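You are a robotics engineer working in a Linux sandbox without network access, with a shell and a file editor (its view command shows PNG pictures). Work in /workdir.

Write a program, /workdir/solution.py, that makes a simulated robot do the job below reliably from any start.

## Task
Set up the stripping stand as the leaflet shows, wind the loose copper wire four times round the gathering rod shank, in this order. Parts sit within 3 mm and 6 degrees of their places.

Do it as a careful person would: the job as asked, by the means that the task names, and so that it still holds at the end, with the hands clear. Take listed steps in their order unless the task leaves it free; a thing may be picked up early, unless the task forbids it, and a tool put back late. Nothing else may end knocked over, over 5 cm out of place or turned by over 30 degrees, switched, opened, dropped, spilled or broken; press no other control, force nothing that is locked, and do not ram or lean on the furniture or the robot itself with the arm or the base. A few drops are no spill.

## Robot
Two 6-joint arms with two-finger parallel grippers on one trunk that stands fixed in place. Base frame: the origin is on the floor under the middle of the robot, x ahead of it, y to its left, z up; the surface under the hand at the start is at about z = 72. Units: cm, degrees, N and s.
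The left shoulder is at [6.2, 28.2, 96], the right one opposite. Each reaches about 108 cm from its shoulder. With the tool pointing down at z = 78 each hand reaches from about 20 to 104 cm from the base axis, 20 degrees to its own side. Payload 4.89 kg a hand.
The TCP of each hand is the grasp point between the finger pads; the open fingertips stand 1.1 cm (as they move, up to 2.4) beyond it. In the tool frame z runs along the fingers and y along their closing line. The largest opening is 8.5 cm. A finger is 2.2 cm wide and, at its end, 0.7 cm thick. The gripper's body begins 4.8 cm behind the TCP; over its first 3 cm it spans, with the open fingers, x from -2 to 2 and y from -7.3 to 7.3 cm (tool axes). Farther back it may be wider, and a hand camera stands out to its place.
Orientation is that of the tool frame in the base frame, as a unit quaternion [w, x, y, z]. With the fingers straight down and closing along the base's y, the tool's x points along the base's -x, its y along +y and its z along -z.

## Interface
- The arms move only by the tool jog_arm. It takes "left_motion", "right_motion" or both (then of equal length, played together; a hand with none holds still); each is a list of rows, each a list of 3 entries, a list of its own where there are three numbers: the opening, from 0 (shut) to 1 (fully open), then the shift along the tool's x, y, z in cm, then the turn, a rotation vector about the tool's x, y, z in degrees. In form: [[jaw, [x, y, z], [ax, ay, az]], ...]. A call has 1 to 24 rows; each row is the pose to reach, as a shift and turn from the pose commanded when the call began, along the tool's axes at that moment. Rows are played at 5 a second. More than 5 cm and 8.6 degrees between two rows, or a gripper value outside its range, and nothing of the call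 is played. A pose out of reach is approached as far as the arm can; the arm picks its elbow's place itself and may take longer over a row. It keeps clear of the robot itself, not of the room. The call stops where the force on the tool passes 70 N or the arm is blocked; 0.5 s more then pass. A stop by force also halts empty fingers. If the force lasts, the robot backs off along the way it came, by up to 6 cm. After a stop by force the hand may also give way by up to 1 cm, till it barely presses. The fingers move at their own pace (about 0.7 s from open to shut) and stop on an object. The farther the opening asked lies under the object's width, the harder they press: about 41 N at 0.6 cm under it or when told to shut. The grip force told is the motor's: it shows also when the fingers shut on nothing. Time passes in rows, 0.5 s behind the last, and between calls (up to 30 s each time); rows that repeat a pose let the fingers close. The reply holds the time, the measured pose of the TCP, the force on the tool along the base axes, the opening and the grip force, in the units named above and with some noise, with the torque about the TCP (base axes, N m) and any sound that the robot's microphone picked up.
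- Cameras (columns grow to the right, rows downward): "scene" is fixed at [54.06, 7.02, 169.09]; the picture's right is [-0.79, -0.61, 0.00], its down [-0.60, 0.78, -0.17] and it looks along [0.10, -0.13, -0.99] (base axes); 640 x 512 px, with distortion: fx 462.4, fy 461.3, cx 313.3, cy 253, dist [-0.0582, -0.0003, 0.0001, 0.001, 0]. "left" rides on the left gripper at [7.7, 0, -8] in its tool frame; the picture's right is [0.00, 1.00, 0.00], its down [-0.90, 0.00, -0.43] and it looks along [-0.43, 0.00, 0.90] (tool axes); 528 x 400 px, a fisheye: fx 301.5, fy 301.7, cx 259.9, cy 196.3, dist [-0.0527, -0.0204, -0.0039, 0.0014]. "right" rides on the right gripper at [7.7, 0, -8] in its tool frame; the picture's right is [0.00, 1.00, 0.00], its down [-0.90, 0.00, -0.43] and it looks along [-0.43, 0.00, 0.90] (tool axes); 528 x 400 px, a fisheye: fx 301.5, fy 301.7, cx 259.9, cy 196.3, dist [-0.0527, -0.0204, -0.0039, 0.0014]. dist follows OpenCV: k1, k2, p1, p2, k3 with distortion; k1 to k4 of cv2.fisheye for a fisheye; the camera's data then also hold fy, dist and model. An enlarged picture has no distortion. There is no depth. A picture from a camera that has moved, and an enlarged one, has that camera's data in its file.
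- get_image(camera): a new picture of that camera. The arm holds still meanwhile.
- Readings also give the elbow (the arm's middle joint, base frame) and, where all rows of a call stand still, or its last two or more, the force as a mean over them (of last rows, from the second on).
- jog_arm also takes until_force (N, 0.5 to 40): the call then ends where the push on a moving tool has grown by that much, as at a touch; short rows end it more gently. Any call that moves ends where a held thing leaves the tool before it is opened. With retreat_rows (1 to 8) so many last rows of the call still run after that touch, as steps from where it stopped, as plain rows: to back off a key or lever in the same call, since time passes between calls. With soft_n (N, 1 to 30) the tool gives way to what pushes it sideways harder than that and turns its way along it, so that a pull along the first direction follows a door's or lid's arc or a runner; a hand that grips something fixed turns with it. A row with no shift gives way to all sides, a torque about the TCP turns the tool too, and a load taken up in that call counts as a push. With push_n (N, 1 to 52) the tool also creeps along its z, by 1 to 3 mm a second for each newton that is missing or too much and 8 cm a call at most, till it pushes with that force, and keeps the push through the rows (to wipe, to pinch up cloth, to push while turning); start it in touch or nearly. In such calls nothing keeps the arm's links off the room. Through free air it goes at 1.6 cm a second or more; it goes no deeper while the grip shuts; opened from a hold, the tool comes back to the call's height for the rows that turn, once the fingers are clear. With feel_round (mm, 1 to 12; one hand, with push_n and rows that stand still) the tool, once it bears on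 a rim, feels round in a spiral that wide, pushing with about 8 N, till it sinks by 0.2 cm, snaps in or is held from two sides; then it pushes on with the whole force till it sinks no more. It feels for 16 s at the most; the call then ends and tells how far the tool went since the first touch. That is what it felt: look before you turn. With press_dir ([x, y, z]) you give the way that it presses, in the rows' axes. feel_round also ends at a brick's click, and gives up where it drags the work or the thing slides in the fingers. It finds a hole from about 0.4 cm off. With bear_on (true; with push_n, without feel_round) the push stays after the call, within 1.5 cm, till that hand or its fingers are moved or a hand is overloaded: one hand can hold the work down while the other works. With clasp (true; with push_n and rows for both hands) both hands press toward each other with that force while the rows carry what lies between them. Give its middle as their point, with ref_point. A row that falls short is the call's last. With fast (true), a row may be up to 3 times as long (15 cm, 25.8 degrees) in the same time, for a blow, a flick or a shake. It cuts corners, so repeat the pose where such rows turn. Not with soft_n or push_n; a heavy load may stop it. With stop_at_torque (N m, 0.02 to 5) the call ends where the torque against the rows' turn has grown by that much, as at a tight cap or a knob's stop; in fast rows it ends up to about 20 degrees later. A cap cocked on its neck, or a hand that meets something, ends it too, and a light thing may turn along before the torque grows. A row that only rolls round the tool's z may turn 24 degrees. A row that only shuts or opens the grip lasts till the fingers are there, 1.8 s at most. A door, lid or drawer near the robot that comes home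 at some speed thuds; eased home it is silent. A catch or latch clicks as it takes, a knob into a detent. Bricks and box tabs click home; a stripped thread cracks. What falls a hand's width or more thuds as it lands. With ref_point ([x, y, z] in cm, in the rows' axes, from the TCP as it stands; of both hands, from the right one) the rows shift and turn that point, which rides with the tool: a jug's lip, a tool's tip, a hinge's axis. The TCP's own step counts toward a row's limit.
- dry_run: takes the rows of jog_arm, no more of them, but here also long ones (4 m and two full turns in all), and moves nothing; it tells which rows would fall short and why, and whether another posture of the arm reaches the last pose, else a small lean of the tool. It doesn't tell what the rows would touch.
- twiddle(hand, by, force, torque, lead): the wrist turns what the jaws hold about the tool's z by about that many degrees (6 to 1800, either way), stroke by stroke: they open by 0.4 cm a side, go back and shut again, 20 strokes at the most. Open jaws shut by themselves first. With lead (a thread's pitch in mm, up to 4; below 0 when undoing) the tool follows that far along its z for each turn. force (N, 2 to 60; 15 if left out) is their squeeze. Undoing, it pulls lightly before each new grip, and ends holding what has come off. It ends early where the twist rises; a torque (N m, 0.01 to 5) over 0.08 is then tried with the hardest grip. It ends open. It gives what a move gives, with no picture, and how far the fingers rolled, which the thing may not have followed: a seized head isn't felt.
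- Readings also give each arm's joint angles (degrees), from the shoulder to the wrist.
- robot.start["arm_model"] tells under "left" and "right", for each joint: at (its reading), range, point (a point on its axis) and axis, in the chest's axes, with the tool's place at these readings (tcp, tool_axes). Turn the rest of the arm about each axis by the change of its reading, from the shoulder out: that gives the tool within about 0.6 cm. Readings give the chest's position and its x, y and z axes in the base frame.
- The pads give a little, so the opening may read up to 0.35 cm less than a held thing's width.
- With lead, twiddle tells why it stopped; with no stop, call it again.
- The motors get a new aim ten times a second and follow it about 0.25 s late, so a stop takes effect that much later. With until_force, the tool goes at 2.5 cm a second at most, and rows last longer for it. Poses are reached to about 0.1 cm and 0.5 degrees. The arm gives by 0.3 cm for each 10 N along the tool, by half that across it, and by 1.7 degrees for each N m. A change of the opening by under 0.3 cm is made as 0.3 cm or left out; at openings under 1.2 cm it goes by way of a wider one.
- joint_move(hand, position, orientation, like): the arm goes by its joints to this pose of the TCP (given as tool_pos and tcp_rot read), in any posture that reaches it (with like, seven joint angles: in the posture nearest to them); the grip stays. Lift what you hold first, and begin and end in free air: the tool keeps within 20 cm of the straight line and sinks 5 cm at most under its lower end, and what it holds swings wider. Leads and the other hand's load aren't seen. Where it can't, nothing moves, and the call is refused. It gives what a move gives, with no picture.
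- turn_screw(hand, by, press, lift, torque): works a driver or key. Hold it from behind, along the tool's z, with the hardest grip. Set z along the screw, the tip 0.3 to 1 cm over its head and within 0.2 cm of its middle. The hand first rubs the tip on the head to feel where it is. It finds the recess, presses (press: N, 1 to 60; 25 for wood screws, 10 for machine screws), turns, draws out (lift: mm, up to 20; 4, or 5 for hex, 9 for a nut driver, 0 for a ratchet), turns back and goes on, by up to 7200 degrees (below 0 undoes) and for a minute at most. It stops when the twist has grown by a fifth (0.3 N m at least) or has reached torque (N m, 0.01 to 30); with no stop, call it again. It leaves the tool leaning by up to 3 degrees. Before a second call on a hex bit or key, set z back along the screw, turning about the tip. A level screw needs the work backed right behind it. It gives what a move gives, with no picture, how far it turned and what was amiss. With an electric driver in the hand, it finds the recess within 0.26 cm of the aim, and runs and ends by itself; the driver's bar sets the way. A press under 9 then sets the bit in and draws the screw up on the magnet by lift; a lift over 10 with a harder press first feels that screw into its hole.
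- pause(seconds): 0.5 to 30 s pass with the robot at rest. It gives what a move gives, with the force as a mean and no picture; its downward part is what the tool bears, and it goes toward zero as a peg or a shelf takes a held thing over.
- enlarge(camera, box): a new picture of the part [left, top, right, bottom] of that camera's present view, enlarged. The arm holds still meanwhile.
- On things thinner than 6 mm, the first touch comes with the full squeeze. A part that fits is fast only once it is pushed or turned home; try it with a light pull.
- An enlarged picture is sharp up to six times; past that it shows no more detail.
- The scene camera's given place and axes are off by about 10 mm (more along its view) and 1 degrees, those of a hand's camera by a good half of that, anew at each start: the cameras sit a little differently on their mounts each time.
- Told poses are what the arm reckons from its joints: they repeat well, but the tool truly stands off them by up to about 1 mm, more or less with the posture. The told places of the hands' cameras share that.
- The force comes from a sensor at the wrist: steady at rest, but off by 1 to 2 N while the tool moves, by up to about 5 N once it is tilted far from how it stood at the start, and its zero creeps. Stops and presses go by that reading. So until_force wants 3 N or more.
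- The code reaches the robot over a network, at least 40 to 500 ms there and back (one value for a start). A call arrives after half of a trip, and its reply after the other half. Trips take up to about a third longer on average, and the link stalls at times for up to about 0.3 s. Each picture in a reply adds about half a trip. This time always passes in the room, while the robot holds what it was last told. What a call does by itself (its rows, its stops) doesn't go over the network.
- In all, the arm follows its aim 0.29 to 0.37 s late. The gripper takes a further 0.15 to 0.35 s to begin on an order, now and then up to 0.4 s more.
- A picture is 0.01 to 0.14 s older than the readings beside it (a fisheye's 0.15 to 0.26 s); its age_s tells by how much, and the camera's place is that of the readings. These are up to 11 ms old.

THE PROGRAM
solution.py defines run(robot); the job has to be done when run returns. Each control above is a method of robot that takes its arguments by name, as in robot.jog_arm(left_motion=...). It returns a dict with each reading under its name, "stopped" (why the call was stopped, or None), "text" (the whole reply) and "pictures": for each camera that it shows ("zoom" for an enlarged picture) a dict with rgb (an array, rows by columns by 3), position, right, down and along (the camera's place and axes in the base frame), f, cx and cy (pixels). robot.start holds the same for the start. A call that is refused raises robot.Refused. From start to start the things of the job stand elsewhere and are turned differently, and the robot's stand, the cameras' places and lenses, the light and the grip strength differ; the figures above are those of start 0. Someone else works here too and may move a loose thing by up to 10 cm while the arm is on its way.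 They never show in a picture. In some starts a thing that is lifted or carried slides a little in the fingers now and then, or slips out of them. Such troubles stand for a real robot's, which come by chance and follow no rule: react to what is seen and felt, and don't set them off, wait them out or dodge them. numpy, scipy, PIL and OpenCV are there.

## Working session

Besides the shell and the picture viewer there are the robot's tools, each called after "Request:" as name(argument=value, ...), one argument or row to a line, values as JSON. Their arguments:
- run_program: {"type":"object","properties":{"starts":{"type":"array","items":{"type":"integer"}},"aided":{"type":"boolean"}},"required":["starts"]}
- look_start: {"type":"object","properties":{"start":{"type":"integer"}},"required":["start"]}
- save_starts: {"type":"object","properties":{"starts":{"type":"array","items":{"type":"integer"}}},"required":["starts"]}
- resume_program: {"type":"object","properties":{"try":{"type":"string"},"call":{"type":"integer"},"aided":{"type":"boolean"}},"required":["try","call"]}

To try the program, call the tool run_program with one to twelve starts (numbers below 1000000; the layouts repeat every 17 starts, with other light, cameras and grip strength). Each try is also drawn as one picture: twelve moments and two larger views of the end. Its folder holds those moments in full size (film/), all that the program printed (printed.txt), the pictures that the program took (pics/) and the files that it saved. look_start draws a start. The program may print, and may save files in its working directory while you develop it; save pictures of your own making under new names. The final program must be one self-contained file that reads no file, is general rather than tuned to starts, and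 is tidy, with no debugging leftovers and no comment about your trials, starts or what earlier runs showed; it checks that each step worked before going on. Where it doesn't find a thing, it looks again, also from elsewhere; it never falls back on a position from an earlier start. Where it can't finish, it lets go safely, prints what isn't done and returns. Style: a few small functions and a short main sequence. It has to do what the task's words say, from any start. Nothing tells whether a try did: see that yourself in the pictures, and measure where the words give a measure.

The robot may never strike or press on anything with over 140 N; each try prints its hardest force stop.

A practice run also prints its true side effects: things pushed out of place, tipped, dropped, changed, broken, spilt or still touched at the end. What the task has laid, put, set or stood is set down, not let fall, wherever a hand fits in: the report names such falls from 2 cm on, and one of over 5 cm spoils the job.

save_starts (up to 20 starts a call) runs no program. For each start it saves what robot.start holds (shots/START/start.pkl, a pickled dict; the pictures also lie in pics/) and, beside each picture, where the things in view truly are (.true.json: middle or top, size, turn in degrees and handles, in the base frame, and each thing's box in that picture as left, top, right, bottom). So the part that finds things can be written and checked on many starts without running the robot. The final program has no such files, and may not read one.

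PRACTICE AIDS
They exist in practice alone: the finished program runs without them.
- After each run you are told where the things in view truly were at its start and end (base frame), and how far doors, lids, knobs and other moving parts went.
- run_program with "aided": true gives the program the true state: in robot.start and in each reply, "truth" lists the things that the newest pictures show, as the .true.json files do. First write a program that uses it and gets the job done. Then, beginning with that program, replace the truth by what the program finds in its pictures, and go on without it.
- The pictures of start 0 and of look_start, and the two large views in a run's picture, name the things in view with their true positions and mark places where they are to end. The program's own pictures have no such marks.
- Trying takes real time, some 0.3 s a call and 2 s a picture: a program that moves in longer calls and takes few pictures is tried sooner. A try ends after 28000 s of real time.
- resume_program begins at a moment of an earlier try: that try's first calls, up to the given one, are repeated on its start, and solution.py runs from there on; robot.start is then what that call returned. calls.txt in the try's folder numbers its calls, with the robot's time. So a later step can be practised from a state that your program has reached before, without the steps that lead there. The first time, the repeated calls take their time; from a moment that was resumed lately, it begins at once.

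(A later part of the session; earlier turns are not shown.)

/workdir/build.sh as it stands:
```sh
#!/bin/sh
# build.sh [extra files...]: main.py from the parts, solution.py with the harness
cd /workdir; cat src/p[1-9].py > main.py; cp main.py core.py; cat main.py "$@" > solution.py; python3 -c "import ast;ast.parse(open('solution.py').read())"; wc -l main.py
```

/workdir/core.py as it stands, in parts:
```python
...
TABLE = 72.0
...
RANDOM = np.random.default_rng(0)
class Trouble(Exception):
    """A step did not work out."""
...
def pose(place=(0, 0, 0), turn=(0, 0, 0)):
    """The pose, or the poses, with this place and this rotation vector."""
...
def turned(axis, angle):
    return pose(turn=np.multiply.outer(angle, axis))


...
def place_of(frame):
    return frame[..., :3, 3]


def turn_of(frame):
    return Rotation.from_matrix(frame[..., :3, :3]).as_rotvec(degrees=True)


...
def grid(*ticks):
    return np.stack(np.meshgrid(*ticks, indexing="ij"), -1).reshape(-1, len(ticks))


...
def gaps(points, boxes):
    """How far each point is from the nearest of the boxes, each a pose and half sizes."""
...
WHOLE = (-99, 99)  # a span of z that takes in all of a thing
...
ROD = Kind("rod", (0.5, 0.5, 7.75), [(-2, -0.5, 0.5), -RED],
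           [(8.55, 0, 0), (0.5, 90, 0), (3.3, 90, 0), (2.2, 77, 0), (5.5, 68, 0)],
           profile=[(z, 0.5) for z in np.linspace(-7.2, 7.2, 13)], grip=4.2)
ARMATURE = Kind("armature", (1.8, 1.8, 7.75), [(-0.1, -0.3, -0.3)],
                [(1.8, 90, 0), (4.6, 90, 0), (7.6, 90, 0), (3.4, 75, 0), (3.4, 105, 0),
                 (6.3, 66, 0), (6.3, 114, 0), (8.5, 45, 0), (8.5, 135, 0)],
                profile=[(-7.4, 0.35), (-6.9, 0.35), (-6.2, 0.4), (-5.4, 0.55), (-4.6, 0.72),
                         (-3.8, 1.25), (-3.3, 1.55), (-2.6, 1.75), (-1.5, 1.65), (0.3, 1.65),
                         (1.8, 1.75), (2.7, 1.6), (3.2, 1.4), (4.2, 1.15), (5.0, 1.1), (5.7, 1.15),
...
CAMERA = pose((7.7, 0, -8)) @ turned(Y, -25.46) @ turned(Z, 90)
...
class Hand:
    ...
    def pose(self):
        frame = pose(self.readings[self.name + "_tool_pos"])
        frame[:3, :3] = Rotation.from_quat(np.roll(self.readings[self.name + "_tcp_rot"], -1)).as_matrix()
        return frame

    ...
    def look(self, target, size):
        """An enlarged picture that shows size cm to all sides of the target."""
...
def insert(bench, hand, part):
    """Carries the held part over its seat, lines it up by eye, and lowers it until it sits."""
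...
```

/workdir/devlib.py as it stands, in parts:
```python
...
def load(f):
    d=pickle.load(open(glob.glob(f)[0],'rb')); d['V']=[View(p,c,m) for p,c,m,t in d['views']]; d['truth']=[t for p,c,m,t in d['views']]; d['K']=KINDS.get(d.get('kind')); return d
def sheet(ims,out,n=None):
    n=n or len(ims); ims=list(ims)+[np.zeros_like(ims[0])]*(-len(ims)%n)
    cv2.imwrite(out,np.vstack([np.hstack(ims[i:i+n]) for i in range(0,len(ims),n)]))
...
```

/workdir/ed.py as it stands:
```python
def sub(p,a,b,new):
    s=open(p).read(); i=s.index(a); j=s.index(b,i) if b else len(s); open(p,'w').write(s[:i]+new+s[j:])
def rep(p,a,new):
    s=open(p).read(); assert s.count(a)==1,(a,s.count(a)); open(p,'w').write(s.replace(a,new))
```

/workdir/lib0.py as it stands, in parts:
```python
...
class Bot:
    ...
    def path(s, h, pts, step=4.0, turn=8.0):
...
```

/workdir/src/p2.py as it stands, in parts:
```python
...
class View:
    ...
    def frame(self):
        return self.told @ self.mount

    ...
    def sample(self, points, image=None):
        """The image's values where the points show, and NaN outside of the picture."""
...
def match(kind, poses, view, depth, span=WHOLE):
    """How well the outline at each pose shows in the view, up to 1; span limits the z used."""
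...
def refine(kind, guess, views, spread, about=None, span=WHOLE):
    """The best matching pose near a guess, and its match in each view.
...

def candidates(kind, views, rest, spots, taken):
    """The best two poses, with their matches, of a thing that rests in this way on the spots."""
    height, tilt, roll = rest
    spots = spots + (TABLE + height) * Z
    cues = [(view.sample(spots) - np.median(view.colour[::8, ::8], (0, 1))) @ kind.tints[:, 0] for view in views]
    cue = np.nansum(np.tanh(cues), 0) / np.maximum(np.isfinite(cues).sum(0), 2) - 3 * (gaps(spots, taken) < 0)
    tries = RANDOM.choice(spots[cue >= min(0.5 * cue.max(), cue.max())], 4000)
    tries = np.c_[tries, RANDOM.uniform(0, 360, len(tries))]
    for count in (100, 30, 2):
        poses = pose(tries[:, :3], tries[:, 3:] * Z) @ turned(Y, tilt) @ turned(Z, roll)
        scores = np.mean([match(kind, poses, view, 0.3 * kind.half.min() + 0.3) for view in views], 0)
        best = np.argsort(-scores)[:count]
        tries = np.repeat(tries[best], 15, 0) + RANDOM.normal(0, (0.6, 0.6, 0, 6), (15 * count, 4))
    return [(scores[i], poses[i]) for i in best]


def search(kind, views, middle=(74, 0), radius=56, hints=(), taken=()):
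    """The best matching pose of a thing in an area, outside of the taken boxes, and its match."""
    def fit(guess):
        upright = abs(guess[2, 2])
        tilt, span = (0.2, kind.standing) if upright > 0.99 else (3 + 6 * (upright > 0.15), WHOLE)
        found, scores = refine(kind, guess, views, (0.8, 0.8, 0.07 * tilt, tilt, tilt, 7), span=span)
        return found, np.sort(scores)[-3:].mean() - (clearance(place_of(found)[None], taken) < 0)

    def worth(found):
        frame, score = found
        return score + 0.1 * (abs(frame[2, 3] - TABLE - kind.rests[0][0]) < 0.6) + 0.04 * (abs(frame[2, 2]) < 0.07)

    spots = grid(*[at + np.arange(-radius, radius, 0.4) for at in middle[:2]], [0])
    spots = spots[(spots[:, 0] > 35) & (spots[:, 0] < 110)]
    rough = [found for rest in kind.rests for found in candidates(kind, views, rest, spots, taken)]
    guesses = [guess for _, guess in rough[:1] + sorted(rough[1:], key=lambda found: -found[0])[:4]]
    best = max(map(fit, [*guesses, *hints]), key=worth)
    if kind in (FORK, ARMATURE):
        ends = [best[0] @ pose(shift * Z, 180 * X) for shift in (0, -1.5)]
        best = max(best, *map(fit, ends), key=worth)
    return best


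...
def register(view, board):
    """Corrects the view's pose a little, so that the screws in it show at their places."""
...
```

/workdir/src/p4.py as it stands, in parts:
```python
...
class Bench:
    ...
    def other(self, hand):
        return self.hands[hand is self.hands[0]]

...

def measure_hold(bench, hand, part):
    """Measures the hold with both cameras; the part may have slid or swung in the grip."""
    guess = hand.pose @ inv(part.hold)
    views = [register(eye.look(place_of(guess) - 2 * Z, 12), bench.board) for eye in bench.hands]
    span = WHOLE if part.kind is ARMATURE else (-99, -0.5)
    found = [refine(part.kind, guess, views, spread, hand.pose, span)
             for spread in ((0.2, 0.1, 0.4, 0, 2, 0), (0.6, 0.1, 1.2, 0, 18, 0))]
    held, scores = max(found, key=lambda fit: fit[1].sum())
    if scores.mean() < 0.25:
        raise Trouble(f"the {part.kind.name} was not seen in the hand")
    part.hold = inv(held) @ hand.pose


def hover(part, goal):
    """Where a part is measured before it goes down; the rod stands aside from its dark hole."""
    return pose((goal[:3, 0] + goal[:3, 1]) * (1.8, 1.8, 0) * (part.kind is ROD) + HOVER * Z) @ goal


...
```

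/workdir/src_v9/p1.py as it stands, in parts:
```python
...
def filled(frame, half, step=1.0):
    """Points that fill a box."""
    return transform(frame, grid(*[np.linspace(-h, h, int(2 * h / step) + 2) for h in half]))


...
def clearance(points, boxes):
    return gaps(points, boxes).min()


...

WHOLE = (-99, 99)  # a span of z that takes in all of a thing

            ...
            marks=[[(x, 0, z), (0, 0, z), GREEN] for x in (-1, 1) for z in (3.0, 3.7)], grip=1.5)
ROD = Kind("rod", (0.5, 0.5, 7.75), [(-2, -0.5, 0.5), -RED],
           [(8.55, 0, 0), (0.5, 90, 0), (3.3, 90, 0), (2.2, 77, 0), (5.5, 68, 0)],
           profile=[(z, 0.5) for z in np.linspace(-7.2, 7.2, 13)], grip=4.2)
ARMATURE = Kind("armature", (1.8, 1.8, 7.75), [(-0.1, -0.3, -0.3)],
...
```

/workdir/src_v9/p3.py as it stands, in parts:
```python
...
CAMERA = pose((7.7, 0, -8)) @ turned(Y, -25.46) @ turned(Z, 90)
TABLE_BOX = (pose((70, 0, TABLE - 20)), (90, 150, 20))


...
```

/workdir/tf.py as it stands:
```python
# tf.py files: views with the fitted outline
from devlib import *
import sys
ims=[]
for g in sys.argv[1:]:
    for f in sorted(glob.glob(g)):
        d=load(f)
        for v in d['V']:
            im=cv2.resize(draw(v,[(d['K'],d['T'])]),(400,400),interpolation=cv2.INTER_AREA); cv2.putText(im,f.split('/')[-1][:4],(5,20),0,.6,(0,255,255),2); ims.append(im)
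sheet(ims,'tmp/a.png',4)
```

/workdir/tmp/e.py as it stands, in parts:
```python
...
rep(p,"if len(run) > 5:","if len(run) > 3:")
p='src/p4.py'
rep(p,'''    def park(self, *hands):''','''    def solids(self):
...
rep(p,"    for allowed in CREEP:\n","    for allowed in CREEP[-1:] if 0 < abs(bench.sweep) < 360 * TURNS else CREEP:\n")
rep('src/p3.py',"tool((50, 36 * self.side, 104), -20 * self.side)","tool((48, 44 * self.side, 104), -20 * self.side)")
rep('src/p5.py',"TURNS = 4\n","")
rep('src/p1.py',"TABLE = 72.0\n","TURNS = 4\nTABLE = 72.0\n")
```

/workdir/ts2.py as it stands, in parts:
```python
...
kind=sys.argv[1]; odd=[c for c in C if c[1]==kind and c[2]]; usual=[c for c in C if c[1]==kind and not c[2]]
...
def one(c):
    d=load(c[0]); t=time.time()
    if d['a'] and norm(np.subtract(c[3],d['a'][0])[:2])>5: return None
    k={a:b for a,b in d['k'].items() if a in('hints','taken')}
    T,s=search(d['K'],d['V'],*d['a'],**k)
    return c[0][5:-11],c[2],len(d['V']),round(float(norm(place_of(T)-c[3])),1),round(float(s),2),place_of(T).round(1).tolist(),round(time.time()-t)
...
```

View /workdir/tmp/a.png

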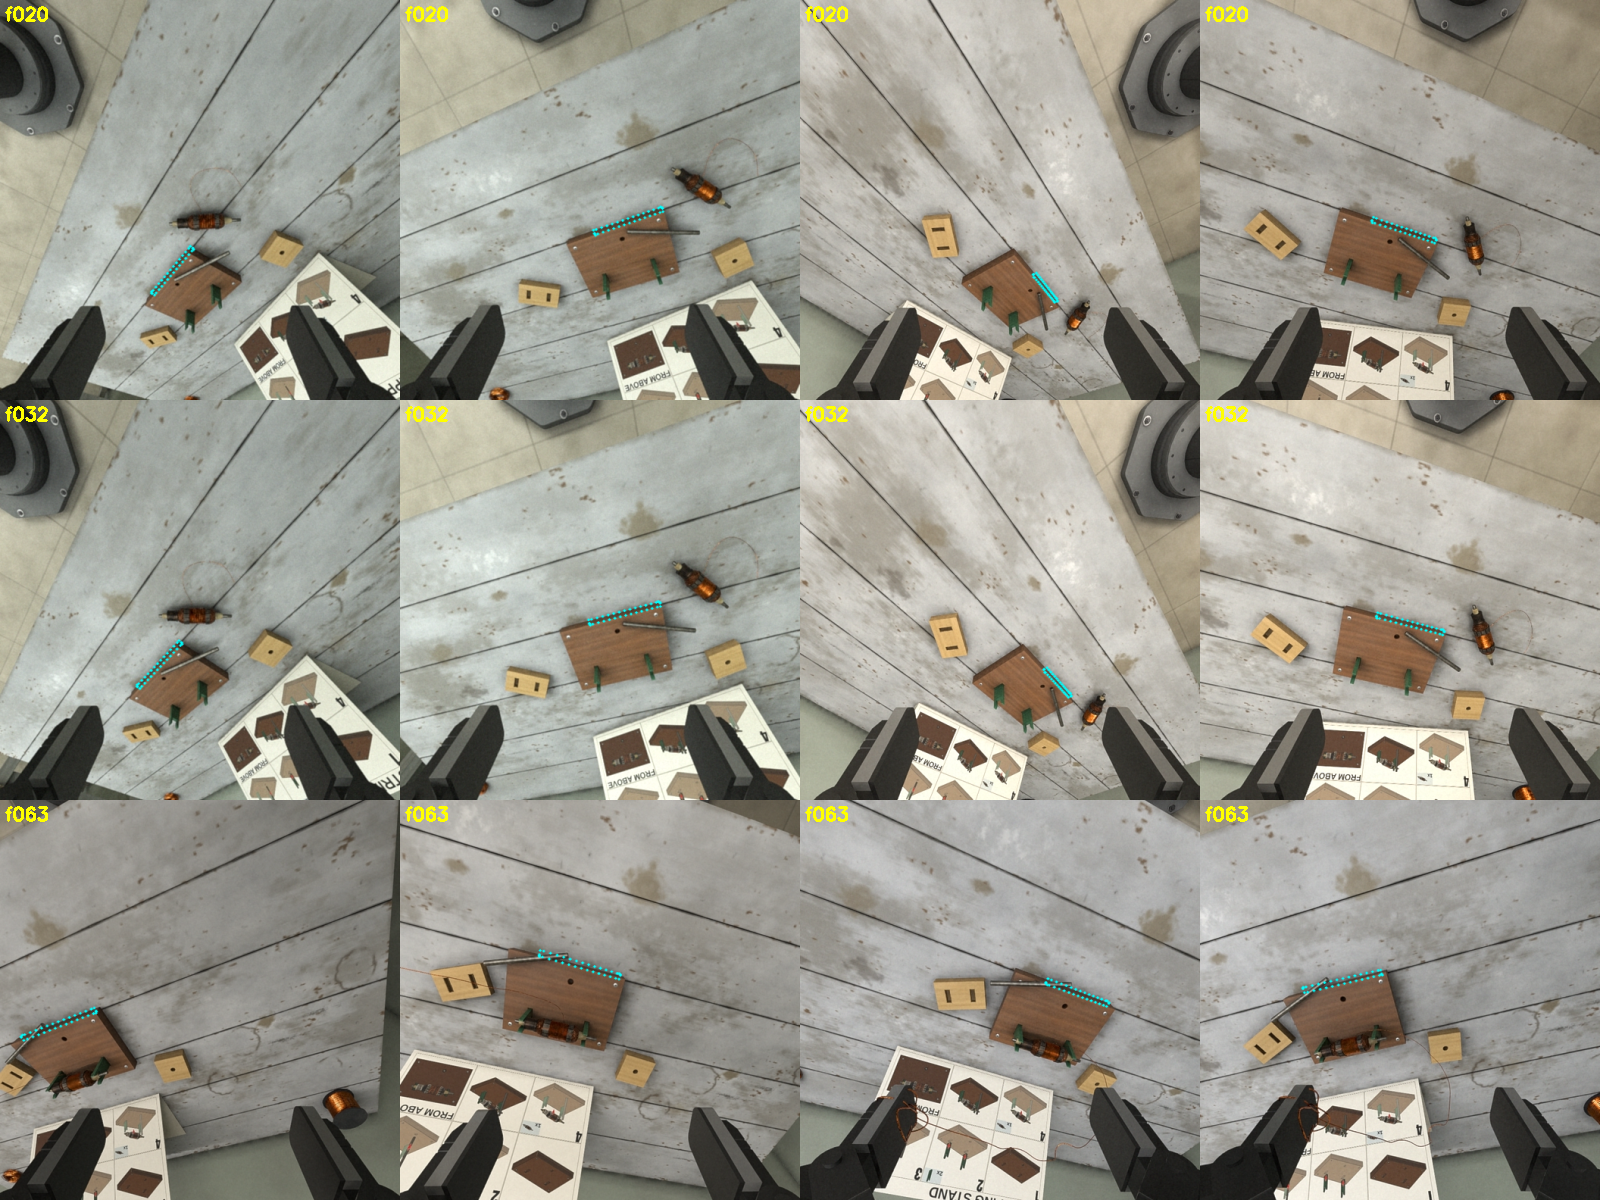

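```bash
cd /workdir && python3 - <<'E'
from ed import *
sub('src/p2.py','def candidates(','def search(','''def stands_out(kind, view):
    """For each pixel, how much a patch as narrow as the thing stands out by its tints, up to 1."""
    width = 2 * np.median(kind.half) * view.focal / (view.frame[2, 3] - TABLE)
    tinted = cv2.blur(np.float32(view.colour @ kind.tints), [int(width / 4) | 1] * 2)
    narrow = cv2.morphologyEx(tinted, cv2.MORPH_TOPHAT, np.ones([int(2 * width)] * 2))
    return np.tanh(np.atleast_3d(narrow).max(-1, keepdims=True))


def candidates(kind, views, cues, rest, spots, taken):
    """The best two poses, with their matches, of a thing that rests in this way on the spots."""
    height, tilt, roll = rest
    spots = spots + (TABLE + height) * Z
    shown = [view.sample(spots, cue)[:, 0] ** 0.5 for view, cue in zip(views, cues)]
    cue = np.nansum(shown, 0) / np.maximum(np.isfinite(shown).sum(0), 2) - 3 * (gaps(spots, taken) < 0)
    tries = RANDOM.choice(spots[cue >= min(0.8 * cue.max(), cue.max())], 4000)
    tries = np.c_[tries, RANDOM.uniform(0, 360, len(tries))]
    for count in (100, 30, 2):
        poses = pose(tries[:, :3], tries[:, 3:] * Z) @ turned(Y, tilt) @ turned(Z, roll)
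        scores = np.mean([match(kind, poses, view, 0.3 * kind.half.min() + 0.3) for view in views], 0)
        best = np.argsort(-scores)[:count]
        tries = np.repeat(tries[best], 15, 0) + RANDOM.normal(0, (0.6, 0.6, 0, 6), (15 * count, 4))
    return [(scores[i], poses[i]) for i in best]


''')
rep('src/p2.py',"    rough = [found for rest in kind.rests for found in candidates(kind, views, rest, spots, taken)]","    cues = [stands_out(kind, view) for view in views]\n    rough = [found for rest in kind.rests for found in candidates(kind, views, cues, rest, spots, taken)]")
E
export OMP_NUM_THREADS=1 OPENBLAS_NUM_THREADS=1; ./build.sh; time python3 ts2.py rod 40 10
cat > tmp/t2.py <<'E'
import sys; sys.path.insert(0,'/workdir')
from devlib import *
ims=[]
for f,h in (('runs/031_start38/f020*',3.3),('runs/051_start69/f063*',3.3),('runs/055_start116/f043*',2.2),('runs/055_start125/f033*',.5)):
    d=load(f); V=d['V']; cues=[stands_out(ROD,v) for v in V]
    ims+=[cv2.resize(np.uint8(255*c[...,0]),(400,400)) for c in cues[:3]]
    spots=grid(74+np.arange(-40,40,.4),np.arange(-40,40,.4),[TABLE+h])
    shown = [view.sample(spots, cue)[:, 0] ** 0.5 for view, cue in zip(V, cues)]
    cue = np.nansum(shown, 0) / np.maximum(np.isfinite(shown).sum(0), 2)
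    print(cue.max(),(cue>.8*cue.max()).sum())
    ims.append(cv2.resize(np.uint8(255*cue.reshape(200,200)**2),(400,400)))
sheet(ims,'tmp/a.png',4)
E
python3 tmp/t2.py
```

```text
1215 main.py
031_start38/f023 True 4 8.7 0.43 [75.1, 2.4, 75.3] 4
055_start116/f057 True 4 24.8 0.48 [102.9, -3.3, 77.7] 4
055_start116/f064 True 4 19.2 0.4 [65.7, 9.9, 80.5] 3
38 bad 3 odd scores [0.62, 0.62, 0.64, 0.62, 0.62, 0.63, 0.62, 0.61, 0.48, 0.53, 0.61, 0.49, 0.52, 0.51, 0.51, 0.54, 0.55, 0.55, 0.52, 0.53, 0.7, 0.46, 0.66, 0.46] time 3.1842105263157894
0.9696220755577087 381
0.9675142765045166 373
0.9788276553153992 489
0.9753856658935547 567/workdir/core.py:251: RuntimeWarning: invalid value encountered in sqrt
  shown = [view.sample(spots, cue)[:, 0] ** 0.5 for view, cue in zip(views, cues)]
/workdir/core.py:251: RuntimeWarning: invalid value encountered in sqrt
  shown = [view.sample(spots, cue)[:, 0] ** 0.5 for view, cue in zip(views, cues)]

real	1m1.952s
user	1m51.152s
sys	0m5.083s
/workdir/tmp/t2.py:8: RuntimeWarning: invalid value encountered in sqrt
  shown = [view.sample(spots, cue)[:, 0] ** 0.5 for view, cue in zip(V, cues)]
```

View /workdir/tmp/a.png

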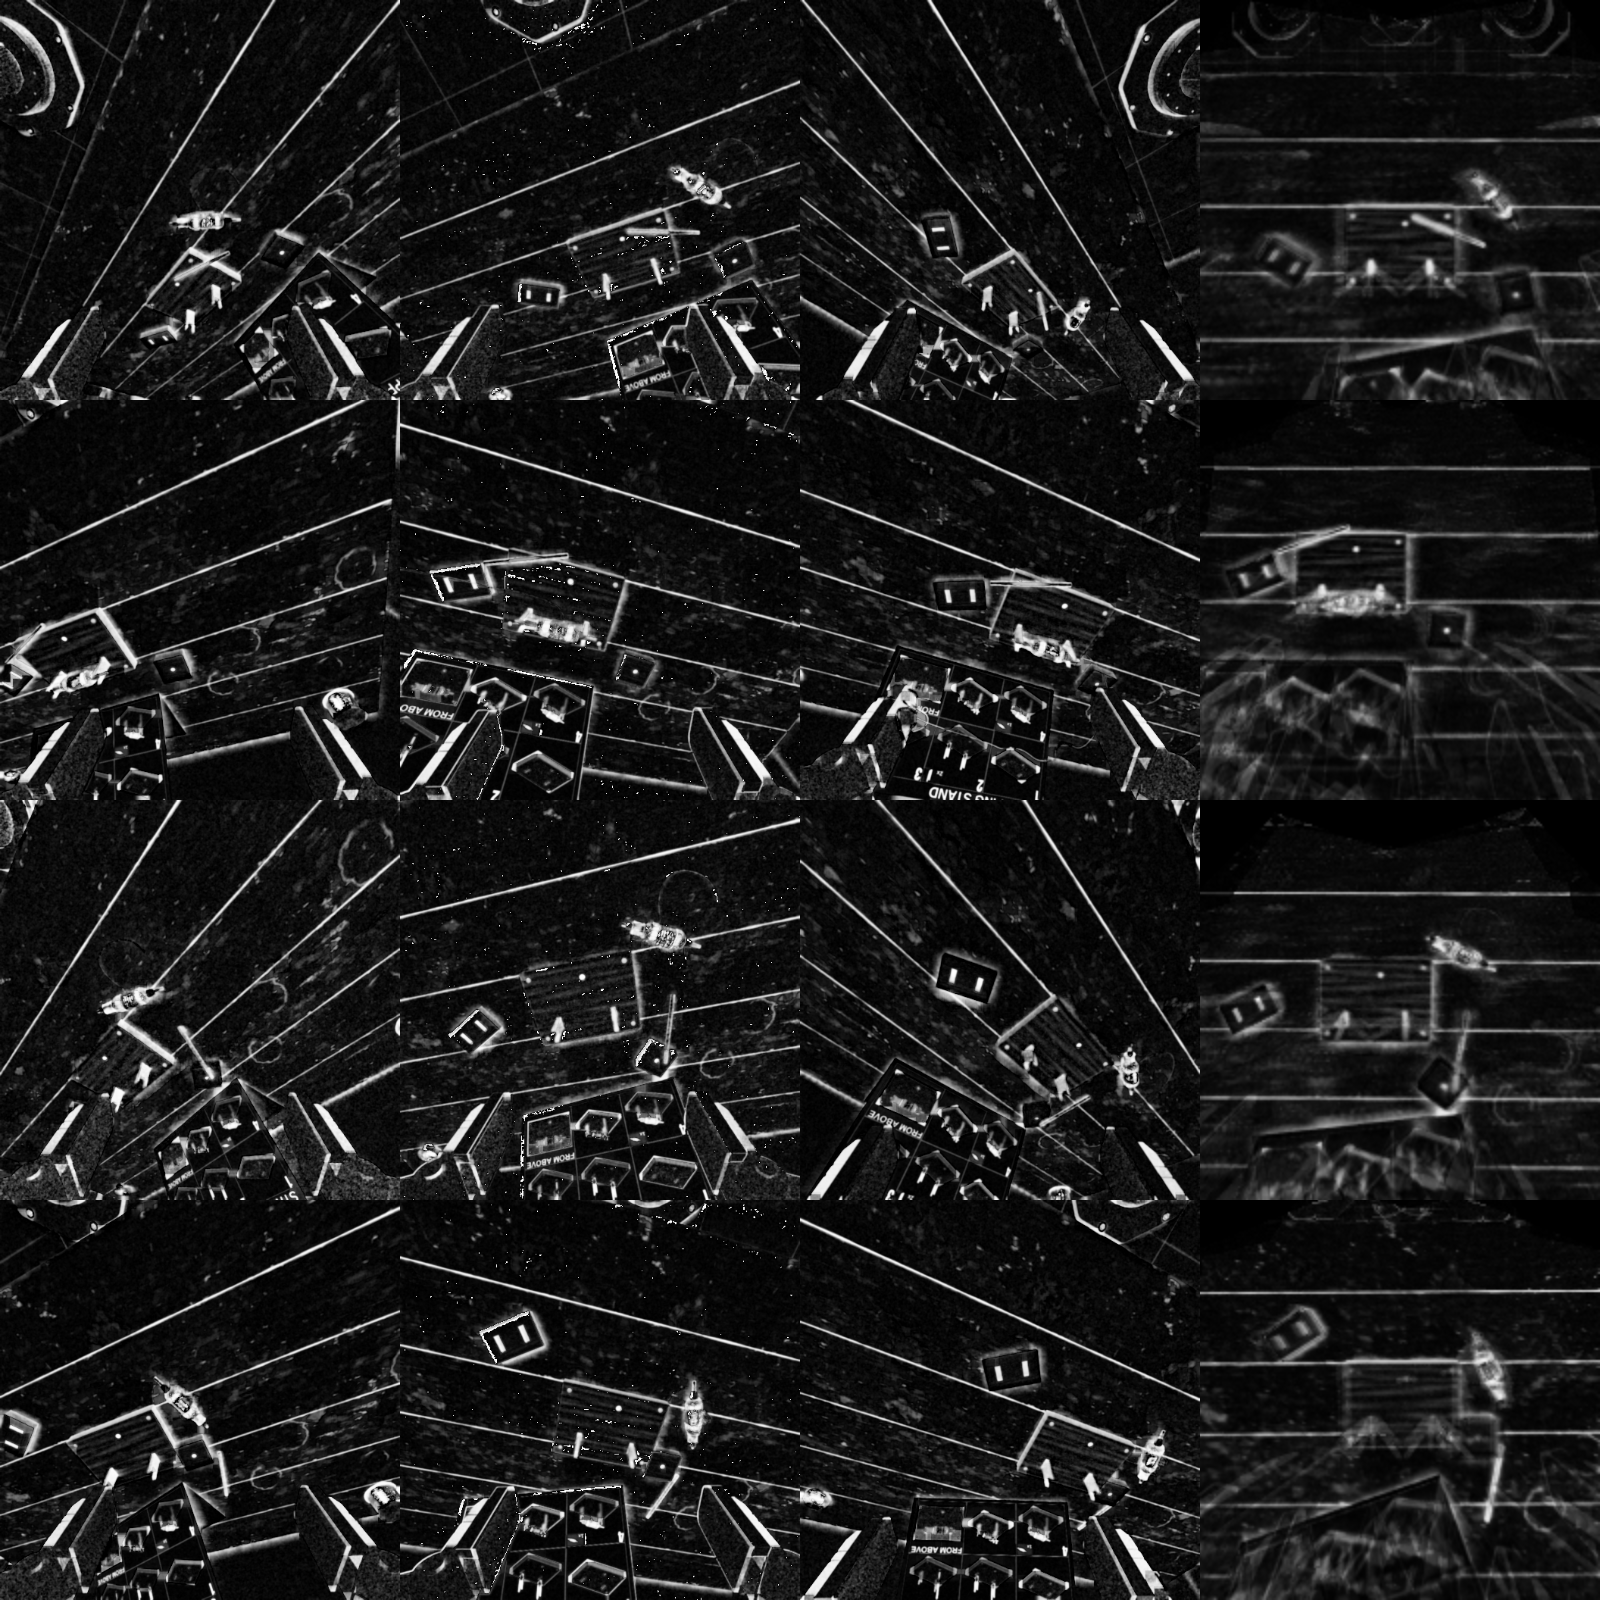

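```bash
cd /workdir && python3 - <<'E'
from ed import *
rep('src/p2.py',"np.ones([int(2 * width)] * 2)","np.ones([int(2 * width) | 1] * 2)")
rep('src/p2.py',"min(0.8 * cue.max(), cue.max())], 4000)","min(0.68 * cue.max(), cue.max())], 6000)")
rep('src/p3.py',"TABLE_BOX = (pose((70, 0, TABLE - 20)), (90, 150, 20))\n","")
rep('src/p1.py',"WHOLE = (-99, 99)","TABLE_BOX = (pose((70, 0, TABLE - 20)), (90, 150, 20))\nWHOLE = (-99, 99)")
sub('src/p2.py','    def worth(found):','    spots = grid(','''    def worth(found):
        frame, score = found
        usual, level = abs(frame[2, 3] - TABLE - kind.rests[0][0]) < 0.6, abs(frame[2, 2]) < 0.07
        floating = clearance(filled(frame, kind.half), [TABLE_BOX, *taken]) > 0.5
        return score + 0.1 * usual + 0.04 * level - 0.2 * floating

''')
rep('src/p2.py',"return [(scores[i], poses[i]) for i in best]","return [(poses[i], scores[i]) for i in best]")
rep('src/p2.py',"guesses = [guess for _, guess in rough[:1] + sorted(rough[1:], key=lambda found: -found[0])[:4]]","guesses = [guess for guess, _ in rough[:1] + sorted(rough[1:], key=worth)[-4:]]")
rep('ts2.py',"    T,s=search(d['K'],d['V'],*d['a'],**k)","""    a=list(d['a']); blk=[(pose((c[3][0],c[3][1],73.1)),np.array((3,3,1.1)))]*(not c[2] and kind!='armature')
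    if len(a)>3: a[3]=list(a[3])+blk
    else: k['taken']=list(k.get('taken',[]))+blk
    T,s=search(d['K'],d['V'],*a,**k)""")
E
export OMP_NUM_THREADS=1 OPENBLAS_NUM_THREADS=1; ./build.sh; time python3 ts2.py rod 40 10
sed -i 's/\[(-2, -0.5, 0.5), -RED\]/[(-3.2, -0.8, 1), -1.3 * RED]/' src/p1.py;  ./build.sh; time python3 ts2.py rod 40 10
```

```text
1217 main.py
055_start116/f056 True 2 1.5 0.34 [84.6, 11.2, 73.3] 2
055_start116/f057 True 4 17.2 0.35 [66.6, 12.0, 72.5] 5
38 bad 2 odd scores [0.62, 0.62, 0.61, 0.64, 0.62, 0.62, 0.63, 0.62, 0.61, 0.48, 0.49, 0.61, 0.49, 0.52, 0.51, 0.51, 0.54, 0.55, 0.52, 0.54, 0.46, 0.7, 0.46, 0.66, 0.46] time 3.789473684210526
1217 main.py
051_start69/f063 True 4 13.8 0.54 [60.4, -3.9, 75.1] 4
055_start116/f054 True 4 18.5 0.51 [80.5, -5.8, 77.7] 4
38 bad 2 odd scores [0.77, 0.75, 0.75, 0.77, 0.76, 0.75, 0.77, 0.75, 0.75, 0.61, 0.76, 0.63, 0.68, 0.65, 0.66, 0.66, 0.51, 0.63, 0.67, 0.69, 0.59, 0.84, 0.57, 0.8, 0.58] time 3.736842105263158
real	1m13.253s
user	2m10.060s
sys	0m6.355s

real	1m12.593s
user	2m8.175s
sys	0m6.557s
```

```bash
cd /workdir && grep -n "" runs/055_start125/log.txt | sed -n 18,62p | cut -c1-150; python3 tf.py runs/055_start125/f018* runs/055_start125/f022* runs/055_start125/f028* runs/055_start125/f030*
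```

```text
18:[72|188]   fit14 fork [0.85 0.75] moved [ 0.03  0.01 -0.09] [-0.9  0.1  1.1] 
19:[72|188] ===== seat rod
20:[77|201] search15 rod 0.69 [83.21 17.9  80.55] z [-0.01  0.    1.  ] 
21:[77|201] plan left w 1.0 pick yaw -10 lean [-0. -0.  0.] place yaw -20 lean [ 0.  0. -0.] 0.5s
22:[79|206]   fit16 rod [0.77] moved [ 0.13 -0.07  0.  ] [-0.3 -2.3  0.6] 
23:[81|212]   feel left short 0.05 [0.3, 0.6, 0.9] 2.11
24:[87|222]   fit17 rod [0.03 0.09] moved [-0.13 -0.02  0.15] [0.3 0.8 0. ] 
25:[87|222]   fit18 rod [0.19 0.5 ] moved [ 1.62 -0.88  0.68] [ -8.  -22.7  -0.1] 
26:[90|224]   fit19 rod [0.12 0.04] moved [ 0.29 -0.29  0.32] [-0.2 -0.5  0. ] 
27:[90|224]   fit20 rod [0.29 0.53] moved [ 0.72 -0.44 -0.29] [ -8.8 -24.6   0. ] 
28:[93|228]   fit21 rod [0.38 0.04] moved [0.14 0.04 1.14] [-4.6  7.8  0. ] 
29:[93|228]   fit22 rod [0.55 0.16] moved [-0.62 -0.36  0.87] [-8.1 13.7  0. ] 
30:[96|232]   fit23 rod [0.66 0.1 ] moved [0.17 0.07 0.56] [ 0.  -1.2 -0. ] 
31:[96|232]   fit24 rod [0.68 0.21] moved [ 0.15 -0.03  1.89] [ 0.  -1.3 -0. ] 
32:[99|234]   fit25 rod [0.57 0.12] moved [-0.02 -0.1   0.65] [-0.  1. -0.] 
33:[99|234]   fit26 rod [0.55 0.11] moved [-0.02 -0.14  0.74] [-0.   1.3 -0. ] 
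34:[102|236]   fit27 rod [0.59 0.05] moved [0.03 0.02 0.45] [ 0.   0.1 -0. ] 
35:[102|236]   fit28 rod [0.59 0.06] moved [-0.06 -0.01  0.21] [ 0.1  0.8 -0. ] 
36:[104|242]   feel left short 0.04 [2.3, 2.6, 0.4] 0.99
37:[107|244]   fit29 rod [0.47 0.05] moved [-0.09  0.02  0.01] [0.1 0.4 0. ] 
38:[107|244]   fit30 rod [0.46 0.04] moved [0.1 0.  0.3] [-0.1 -0.7 -0. ] 
39:[109|250]   feel left short 0.02 [2.8, 2.5, -1.7] 0.99
40:[112|252]   fit31 rod [0.45 0.07] moved [-0.17  0.08  0.15] [ 0.2  1.1 -0. ] 
41:[112|252]   fit32 rod [0.47 0.08] moved [-0.21  0.08  0.19] [ 0.2  1.5 -0. ] 
42:[117|268]   feel left short 5.10 [2.1, 1.1, 0.7] 0.99
43:[128|289] search33 rod 0.69 [90.35 18.68 72.37] z [-0.98  0.18  0.03] 
44:[128|289] search34 armature 0.77 [67.4 17.4 73.8] z [0.93 0.37 0.  ] 
45:[128|289] ===== seat rod
46:[133|312] search35 rod 0.57 [90.71 18.52 72.06] z [-0.98  0.2   0.  ] 
47:[133|312] no plan
48:[133|312] plan left w 1.0 pick yaw -11 lean [ 4. -1.  0.] place yaw 0 lean [ 5. -0.  0.] 0.4s
49:[135|318]   fit36 rod [0.24] moved [ 0.06 -0.09  0.01] [-0.2 -0.  -0.7] 
50:[146|340] search37 rod 0.65 [90.56 18.66 72.29] z [ 0.98 -0.18 -0.03] 
51:[146|340] search38 armature 0.77 [67.42 17.33 73.72] z [0.93 0.37 0.  ] 
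52:[146|340] ===== seat rod
53:[151|364] search39 rod 0.43 [90.64 18.78 72.73] z [-0.97  0.24  0.05] 
54:[151|364] plan left w 1.0 pick yaw -14 lean [ -8. -26.   0.] place yaw 40 lean [-39.  46.   0.] 0.7s
55:[153|369]   fit40 rod [0.47] moved [-0.2  -0.29  0.  ] [-1.  -0.3  2.4] 
56:[155|375]   feel left short 0.06 [-3.0, -1.3, 2.3] 2.08
57:[162|391]   fit41 rod [0.08 0.13] moved [-0.72 -0.61 -0.22] [-2.8  3.2  0. ] 
58:[162|391]   fit42 rod [0.24 0.73] moved [-2.73 -2.51  1.2 ] [-24.9  29.1   0.1] 
59:[165|396]   fit43 rod [0.34 0.58] moved [0.09 0.   0.15] [0. 0. 0.] 
60:[165|396]   fit44 rod [0.35 0.57] moved [ 0.09 -0.01  0.13] [0. 0. 0.] 
61:[167|401]   feel left short 1.43 [1.7, 1.3, 1.1] 0.96
62:[175|421]   fit45 rod [0.75 0.74] moved [ 0.06  0.03 -0.15] [-0.2 -0.1 -0.4] 
```

View /workdir/tmp/a.png

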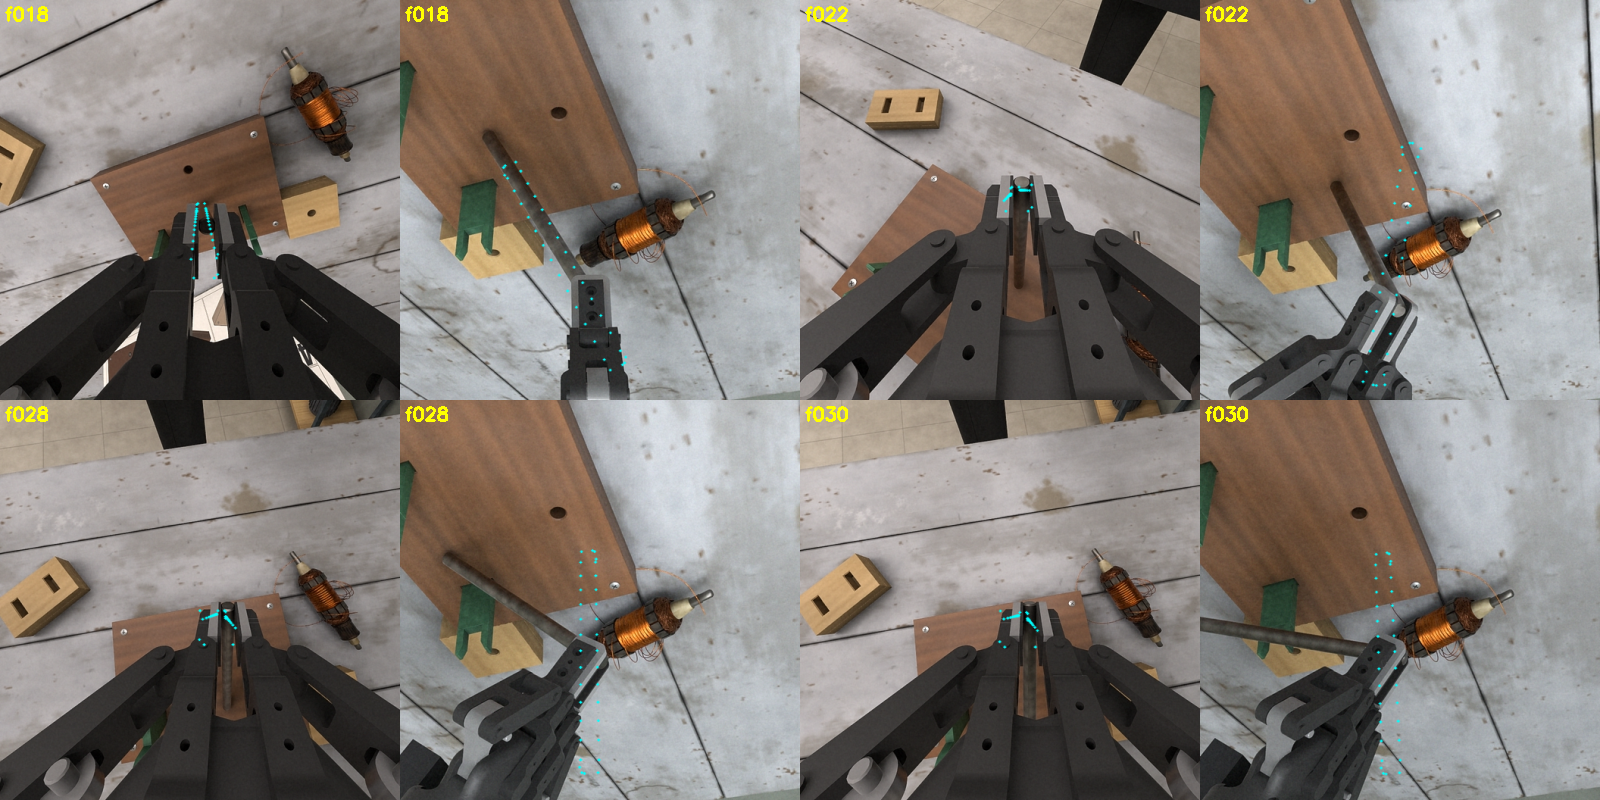

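```bash
cd /workdir && python3 - <<'E'
from ed import *
sub('src/p4.py','def measure_hold(','def hover(','''def fit_hold(kind, guess, frame, side, own):
    """The pose of a thing that may have slid or swung in a tool at frame, and its match from the side.

    The wide search uses the side view alone, as the fingers may hide it from their own camera.
    """
    span = WHOLE if kind is ARMATURE else (-99, -0.5)
    swung = [refine(kind, start, [side], (1.2, 0, 1.5, 0, 15, 0), frame, span)
             for start in frame @ turned(Y, [-30, 0, 30]) @ inv(frame) @ guess]
    found = [refine(kind, start, [side, own], (0.2, 0.1, 0.4, 0, 2, 0), frame, span)
             for start in (guess, max(swung, key=lambda fit: fit[1][0])[0])]
    held, scores = max(found, key=lambda fit: fit[1] @ (2, 1))
    return held, scores[0]


def measure_hold(bench, hand, part):
    """Measures with both cameras how the part is held."""
    guess = hand.pose @ inv(part.hold)
    views = [register(eye.look(place_of(guess) - 2 * Z, 12), bench.board) for eye in (bench.other(hand), hand)]
    held, score = fit_hold(part.kind, guess, hand.pose, *views)
    if score < 0.3:
        raise Trouble(f"the {part.kind.name} was not seen in the hand")
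    part.hold = inv(held) @ hand.pose


''')
E
./build.sh; cat > th.py <<'E'
# th.py kind n: hold regression
from devlib import *
import sys,os,multiprocessing as mp,re
cv2.setNumThreads(1)
kind=sys.argv[1]
F=[]
for lg in sorted(glob.glob('runs/0[3-9]*/log.txt')):
    prev=None
    for l in open(lg):
        m=re.match(r'\[(\d+)\|\d+\]\s+fit(\d+) (\w+) \[([^\]]*)\] moved \[([^\]]*)\]',l)
        if m and m[3]==kind and prev==m[1]:
            F.append((f'{os.path.dirname(lg)}/f{int(m[2]):03d}_refine.pkl',norm([float(x) for x in m[5].split()]),'err' in l))
        prev=m and m[1]
F=[f for f in F if os.path.exists(f[0])]
odd=[f for f in F if f[1]>.7]; us=[f for f in F if f[1]<=.7 and f[2]]
F=odd+us[::max(1,len(us)//int(sys.argv[2]))]
NAMES = {'fork': 'stand fork', 'rod': 'gathering rod', 'armature': 'scorched armature'}
def one(f):
    d=load(f[0])
    if d['about'] is None: return
    V=sorted(d['V'],key=lambda v:-norm(place_of(v.frame-d['about']@CAMERA)))
    T,s=fit_hold(d['K'],d['guess'],d['about'],*V)
    c=[np.array(t['centre']) for tr in d['truth'] for t in tr or [] if t['name']==NAMES[kind]]
    c=min(c,key=lambda c:norm(c-place_of(T))) if c else None
    return f[0][5:-11],f[1]>.7,s,place_of(T-d['guess']),norm(turn_of(inv(T)@d['guess'])),place_of(T-d['T']),None if c is None else place_of(T)-c,None if c is None else place_of(d['T'])-c
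if __name__=='__main__':
    np.set_printoptions(precision=2,suppress=True)
    R=[r for r in mp.Pool(2).map(one,F,1) if r]
    for r in R:
        if r[1] or norm(r[5])>.4 or r[2]<.45: print(r[0],f'{r[2]:.2f} moved',r[3],f'{r[4]:.0f} vs old',r[5],'err',r[6])
    for k in (6,7):
        E=np.array([r[k] for r in R if not r[1] and r[k] is not None]); print(len(E),'mean',E.mean(0),'rms',(E**2).mean(0)**.5,'max',abs(E).max(0))
E
export OMP_NUM_THREADS=1 OPENBLAS_NUM_THREADS=1; time python3 th.py rod 30
```

```text
1228 main.py
055_start125/f018 0.85 moved [ 2.68 -1.39 -2.25] 28 vs old [ 1.05 -0.5  -2.93] err None
055_start125/f020 0.86 moved [ 1.67 -1.29 -2.16] 23 vs old [ 0.95 -0.85 -1.88] err None
055_start125/f022 0.84 moved [ 1.92  1.51 -2.22] 24 vs old [ 2.53  1.88 -3.09] err None
055_start125/f024 0.81 moved [ 0.32 -0.03  2.43] 40 vs old [ 0.18 -0.    0.54] err None
055_start125/f026 0.75 moved [ 0.37 -0.    0.43] 42 vs old [ 0.39  0.14 -0.31] err None
055_start125/f042 0.89 moved [-2.78 -2.5   1.25] 36 vs old [-0.05  0.02  0.05] err None
033_start54/f020 0.72 moved [ 0.09 -0.02 -0.16] 1 vs old [ 0.62 -0.15 -0.  ] err [0.11 0.03 0.37]
051_start76/f018 0.86 moved [0.07 0.01 0.32] 1 vs old [ 0.1  -0.03  0.51] err [ 0.09 -0.01  0.21]
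051_start80/f018 0.87 moved [0.02 0.04 0.35] 0 vs old [ 0.31 -0.19  0.3 ] err [-0.01  0.03  0.27]
41 mean [-0.    0.    0.33] rms [0.07 0.05 0.34] max [0.19 0.14 0.47]
41 mean [-0.07  0.04  0.19] rms [0.13 0.08 0.26] max [0.51 0.25 0.58]
real	0m12.698s
user	0m23.014s
sys	0m0.224s
```

```bash
cd /workdir && python3 - <<'E'
from ed import *
rep('src/p1.py',"profile=[(z, 0.5) for z in np.linspace(-7.2, 7.2, 13)]","profile=[(z, 0.5 if abs(z) < 7 else 0.3) for z in np.linspace(-7.65, 7.65, 15)]")
E
export OMP_NUM_THREADS=1 OPENBLAS_NUM_THREADS=1; ./build.sh; python3 th.py rod 30; python3 th.py fork 30; python3 th.py armature 30
```

```text
1228 main.py
055_start125/f018 0.71 moved [ 1.26 -0.92  0.94] 25 vs old [-0.37 -0.04  0.26] err None
055_start125/f020 0.83 moved [ 1.88 -1.26 -2.75] 24 vs old [ 1.16 -0.83 -2.46] err None
055_start125/f022 0.82 moved [ 2.12  1.63 -2.79] 25 vs old [ 2.74  1.99 -3.66] err None
055_start125/f024 0.75 moved [1.24 0.17 1.42] 38 vs old [ 1.09  0.2  -0.47] err None
055_start125/f026 0.66 moved [0.54 0.17 0.26] 40 vs old [ 0.56  0.31 -0.48] err None
055_start125/f042 0.93 moved [-2.8  -2.56  1.02] 39 vs old [-0.06 -0.05 -0.19] err None
031_start42/f020 0.90 moved [0.05 0.05 0.04] 1 vs old [ 0.1  0.  -0.4] err [ 0.08 -0.01  0.01]
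033_start54/f018 0.69 moved [-0.13  0.03  0.1 ] 0 vs old [-0.02 -0.02 -0.48] err [0.02 0.01 0.07]
033_start54/f020 0.68 moved [ 0.04 -0.02 -0.5 ] 1 vs old [ 0.57 -0.16 -0.35] err [0.06 0.03 0.03]
051_start69/f020 0.90 moved [-0.03  0.07 -0.1 ] 1 vs old [ 0.04  0.02 -0.49] err [ 0.05 -0.02 -0.05]
051_start80/f018 0.92 moved [0.08 0.06 0.  ] 2 vs old [ 0.38 -0.17 -0.05] err [0.05 0.05 0.03]
051_start81/f023 0.90 moved [ 0.05  0.02 -0.09] 1 vs old [-0.02  0.07 -0.51] err [ 0.02  0.05 -0.12]
051_start91/f031 0.91 moved [ 0.03  0.01 -0.5 ] 1 vs old [ 0.05  0.02 -0.54] err [-0.08  0.01  0.04]
051_start91/f033 0.91 moved [ 0.01  0.02 -0.5 ] 1 vs old [ 0.07 -0.   -0.52] err [-0.02 -0.08  0.03]
051_start91/f035 0.91 moved [ 0.01  0.03 -0.6 ] 1 vs old [ 0.02  0.01 -0.54] err [-0.04 -0.04 -0.04]
41 mean [ 0.04 -0.   -0.02] rms [0.08 0.05 0.06] max [0.17 0.12 0.17]
41 mean [-0.07  0.04  0.19] rms [0.13 0.08 0.27] max [0.51 0.25 0.58]
031_start42/f013 0.92 moved [ 0.1   0.03 -2.15] 1 vs old [-0.01  0.01  0.03] err [0.03 0.03 0.07]
031_start46/f008 0.61 moved [ 0.09 -0.25  0.68] 36 vs old [-0.16 -0.22 -2.48] err [1.76 1.52 3.47]
032_start42/f013 0.93 moved [ 0.11  0.03 -1.61] 1 vs old [-0.02  0.01  0.03] err [0.04 0.08 0.06]
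033_start65/f008 0.92 moved [ 0.03 -0.01 -1.58] 1 vs old [-0.02  0.    0.04] err [ 0.05 -0.05  0.08]
051_start68/f008 0.72 moved [-0.63 -0.04  0.57] 20 vs old [-0.69 -0.02 -1.78] err [0.88 1.35 3.05]
051_start68/f033 0.95 moved [-1.44 -0.06 -2.44] 0 vs old [-0. -0.  0.] err [-0.   -0.02  0.07]
051_start69/f013 0.93 moved [ 0.1  -0.04 -1.84] 0 vs old [-0.01  0.    0.02] err [-0.04 -0.03  0.06]
051_start81/f008 0.69 moved [ 0.12 -0.25  0.41] 2 vs old [-0.07 -0.29 -1.47] err [0.05 0.42 3.1 ]
051_start91/f008 0.94 moved [-3.02 -0.26 -2.44] 44 vs old [-1.46 -0.11 -1.51] err [ 0.07 -0.02  0.24]
051_start91/f010 0.95 moved [-0.63 -0.05 -2.15] 8 vs old [-0.03  0.   -0.03] err [-0.13 -0.04  0.18]
054_start105/f013 0.94 moved [ 1.64 -0.03 -2.3 ] 2 vs old [ 0.07  0.   -0.03] err None
42 mean [0.01 0.01 0.12] rms [0.06 0.1  0.14] max [0.11 0.32 0.24]
42 mean [0.01 0.02 0.12] rms [0.06 0.1  0.14] max [0.12 0.32 0.24]
031_start34/f023 0.36 moved [ 0.2  -0.22  0.3 ] 67 vs old [ 0.24  0.1  -0.84] err [ 0.25 -1.66  2.82]
031_start34/f031 0.37 moved [-0.1   0.79  0.79] 39 vs old [ 0.11  0.72 -0.17] err [-0.04  0.17 -0.32]
031_start34/f035 0.55 moved [ 0.    0.87 -1.2 ] 11 vs old [-0.18  0.09 -0.21] err [-0.28  0.17 -0.23]
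031_start49/f023 0.44 moved [-0.11 -0.35 -0.79] 22 vs old [0. 0. 0.] err [-0.06  0.06  0.09]
051_start69/f025 0.44 moved [ 0.29 -0.56  0.19] 24 vs old [-0.03 -0.6  -1.16] err [ 0.66 -1.73  2.26]
051_start69/f027 0.62 moved [-0.34  2.2  -1.71] 78 vs old [-0.22  2.14 -0.77] err [0.02 0.06 0.04]
051_start69/f033 0.58 moved [-0.31  1.97 -0.74] 72 vs old [-0.13  0.08  0.12] err [-0.12  0.08  0.02]
051_start69/f037 0.42 moved [-0.18  0.33 -2.08] 13 vs old [ 0.12 -0.23 -1.47] err [-0.   -0.41 -1.5 ]
051_start74/f023 0.44 moved [ 0.02 -0.3  -2.28] 6 vs old [ 0.11 -0.1  -0.79] err [ 0.09 -0.33 -0.65]
054_start105/f025 0.48 moved [ 0.03 -0.02 -0.09] 1 vs old [-0.12  0.1  -0.83] err None
055_start122/f023 0.48 moved [ 0.    0.01 -0.12] 1 vs old [-0.09  0.02 -0.83] err None
031_start34/f033 0.44 moved [-0.04  0.02  0.51] 2 vs old [-0.03  0.01  0.01] err [-0.18 -0.55  0.58]
031_start42/f025 0.45 moved [-0.11 -0.17 -0.05] 4 vs old [-0.05 -0.13 -0.08] err [-0.04 -0.11  0.04]
032_start49/f023 0.51 moved [ 0.   -0.16  1.07] 22 vs old [-0.04 -0.07  1.23] err [ 0.02 -0.12  1.31]
033_start58/f023 0.43 moved [-0.08  0.07  0.04] 2 vs old [-0.01 -0.02  0.03] err [0.01 0.09 0.11]
051_start68/f045 0.43 moved [-0.02  0.01 -0.11] 1 vs old [-0.01 -0.01 -0.02] err [ 0.   -0.02  0.1 ]
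051_start69/f029 0.41 moved [0.51 0.85 2.15] 40 vs old [0.58 0.25 2.33] err [ 0.71 -1.21  2.95]
051_start69/f031 0.59 moved [-0.18  2.15 -0.75] 75 vs old [-0.21  1.8  -0.7 ] err [-0.05  0.06  0.03]
40 mean [-0.02 -0.06  0.16] rms [0.13 0.23 0.52] max [0.71 1.21 2.95]
40 mean [-0.02 -0.1   0.1 ] rms [0.08 0.38 0.2 ] max [0.22 1.74 0.73]
```

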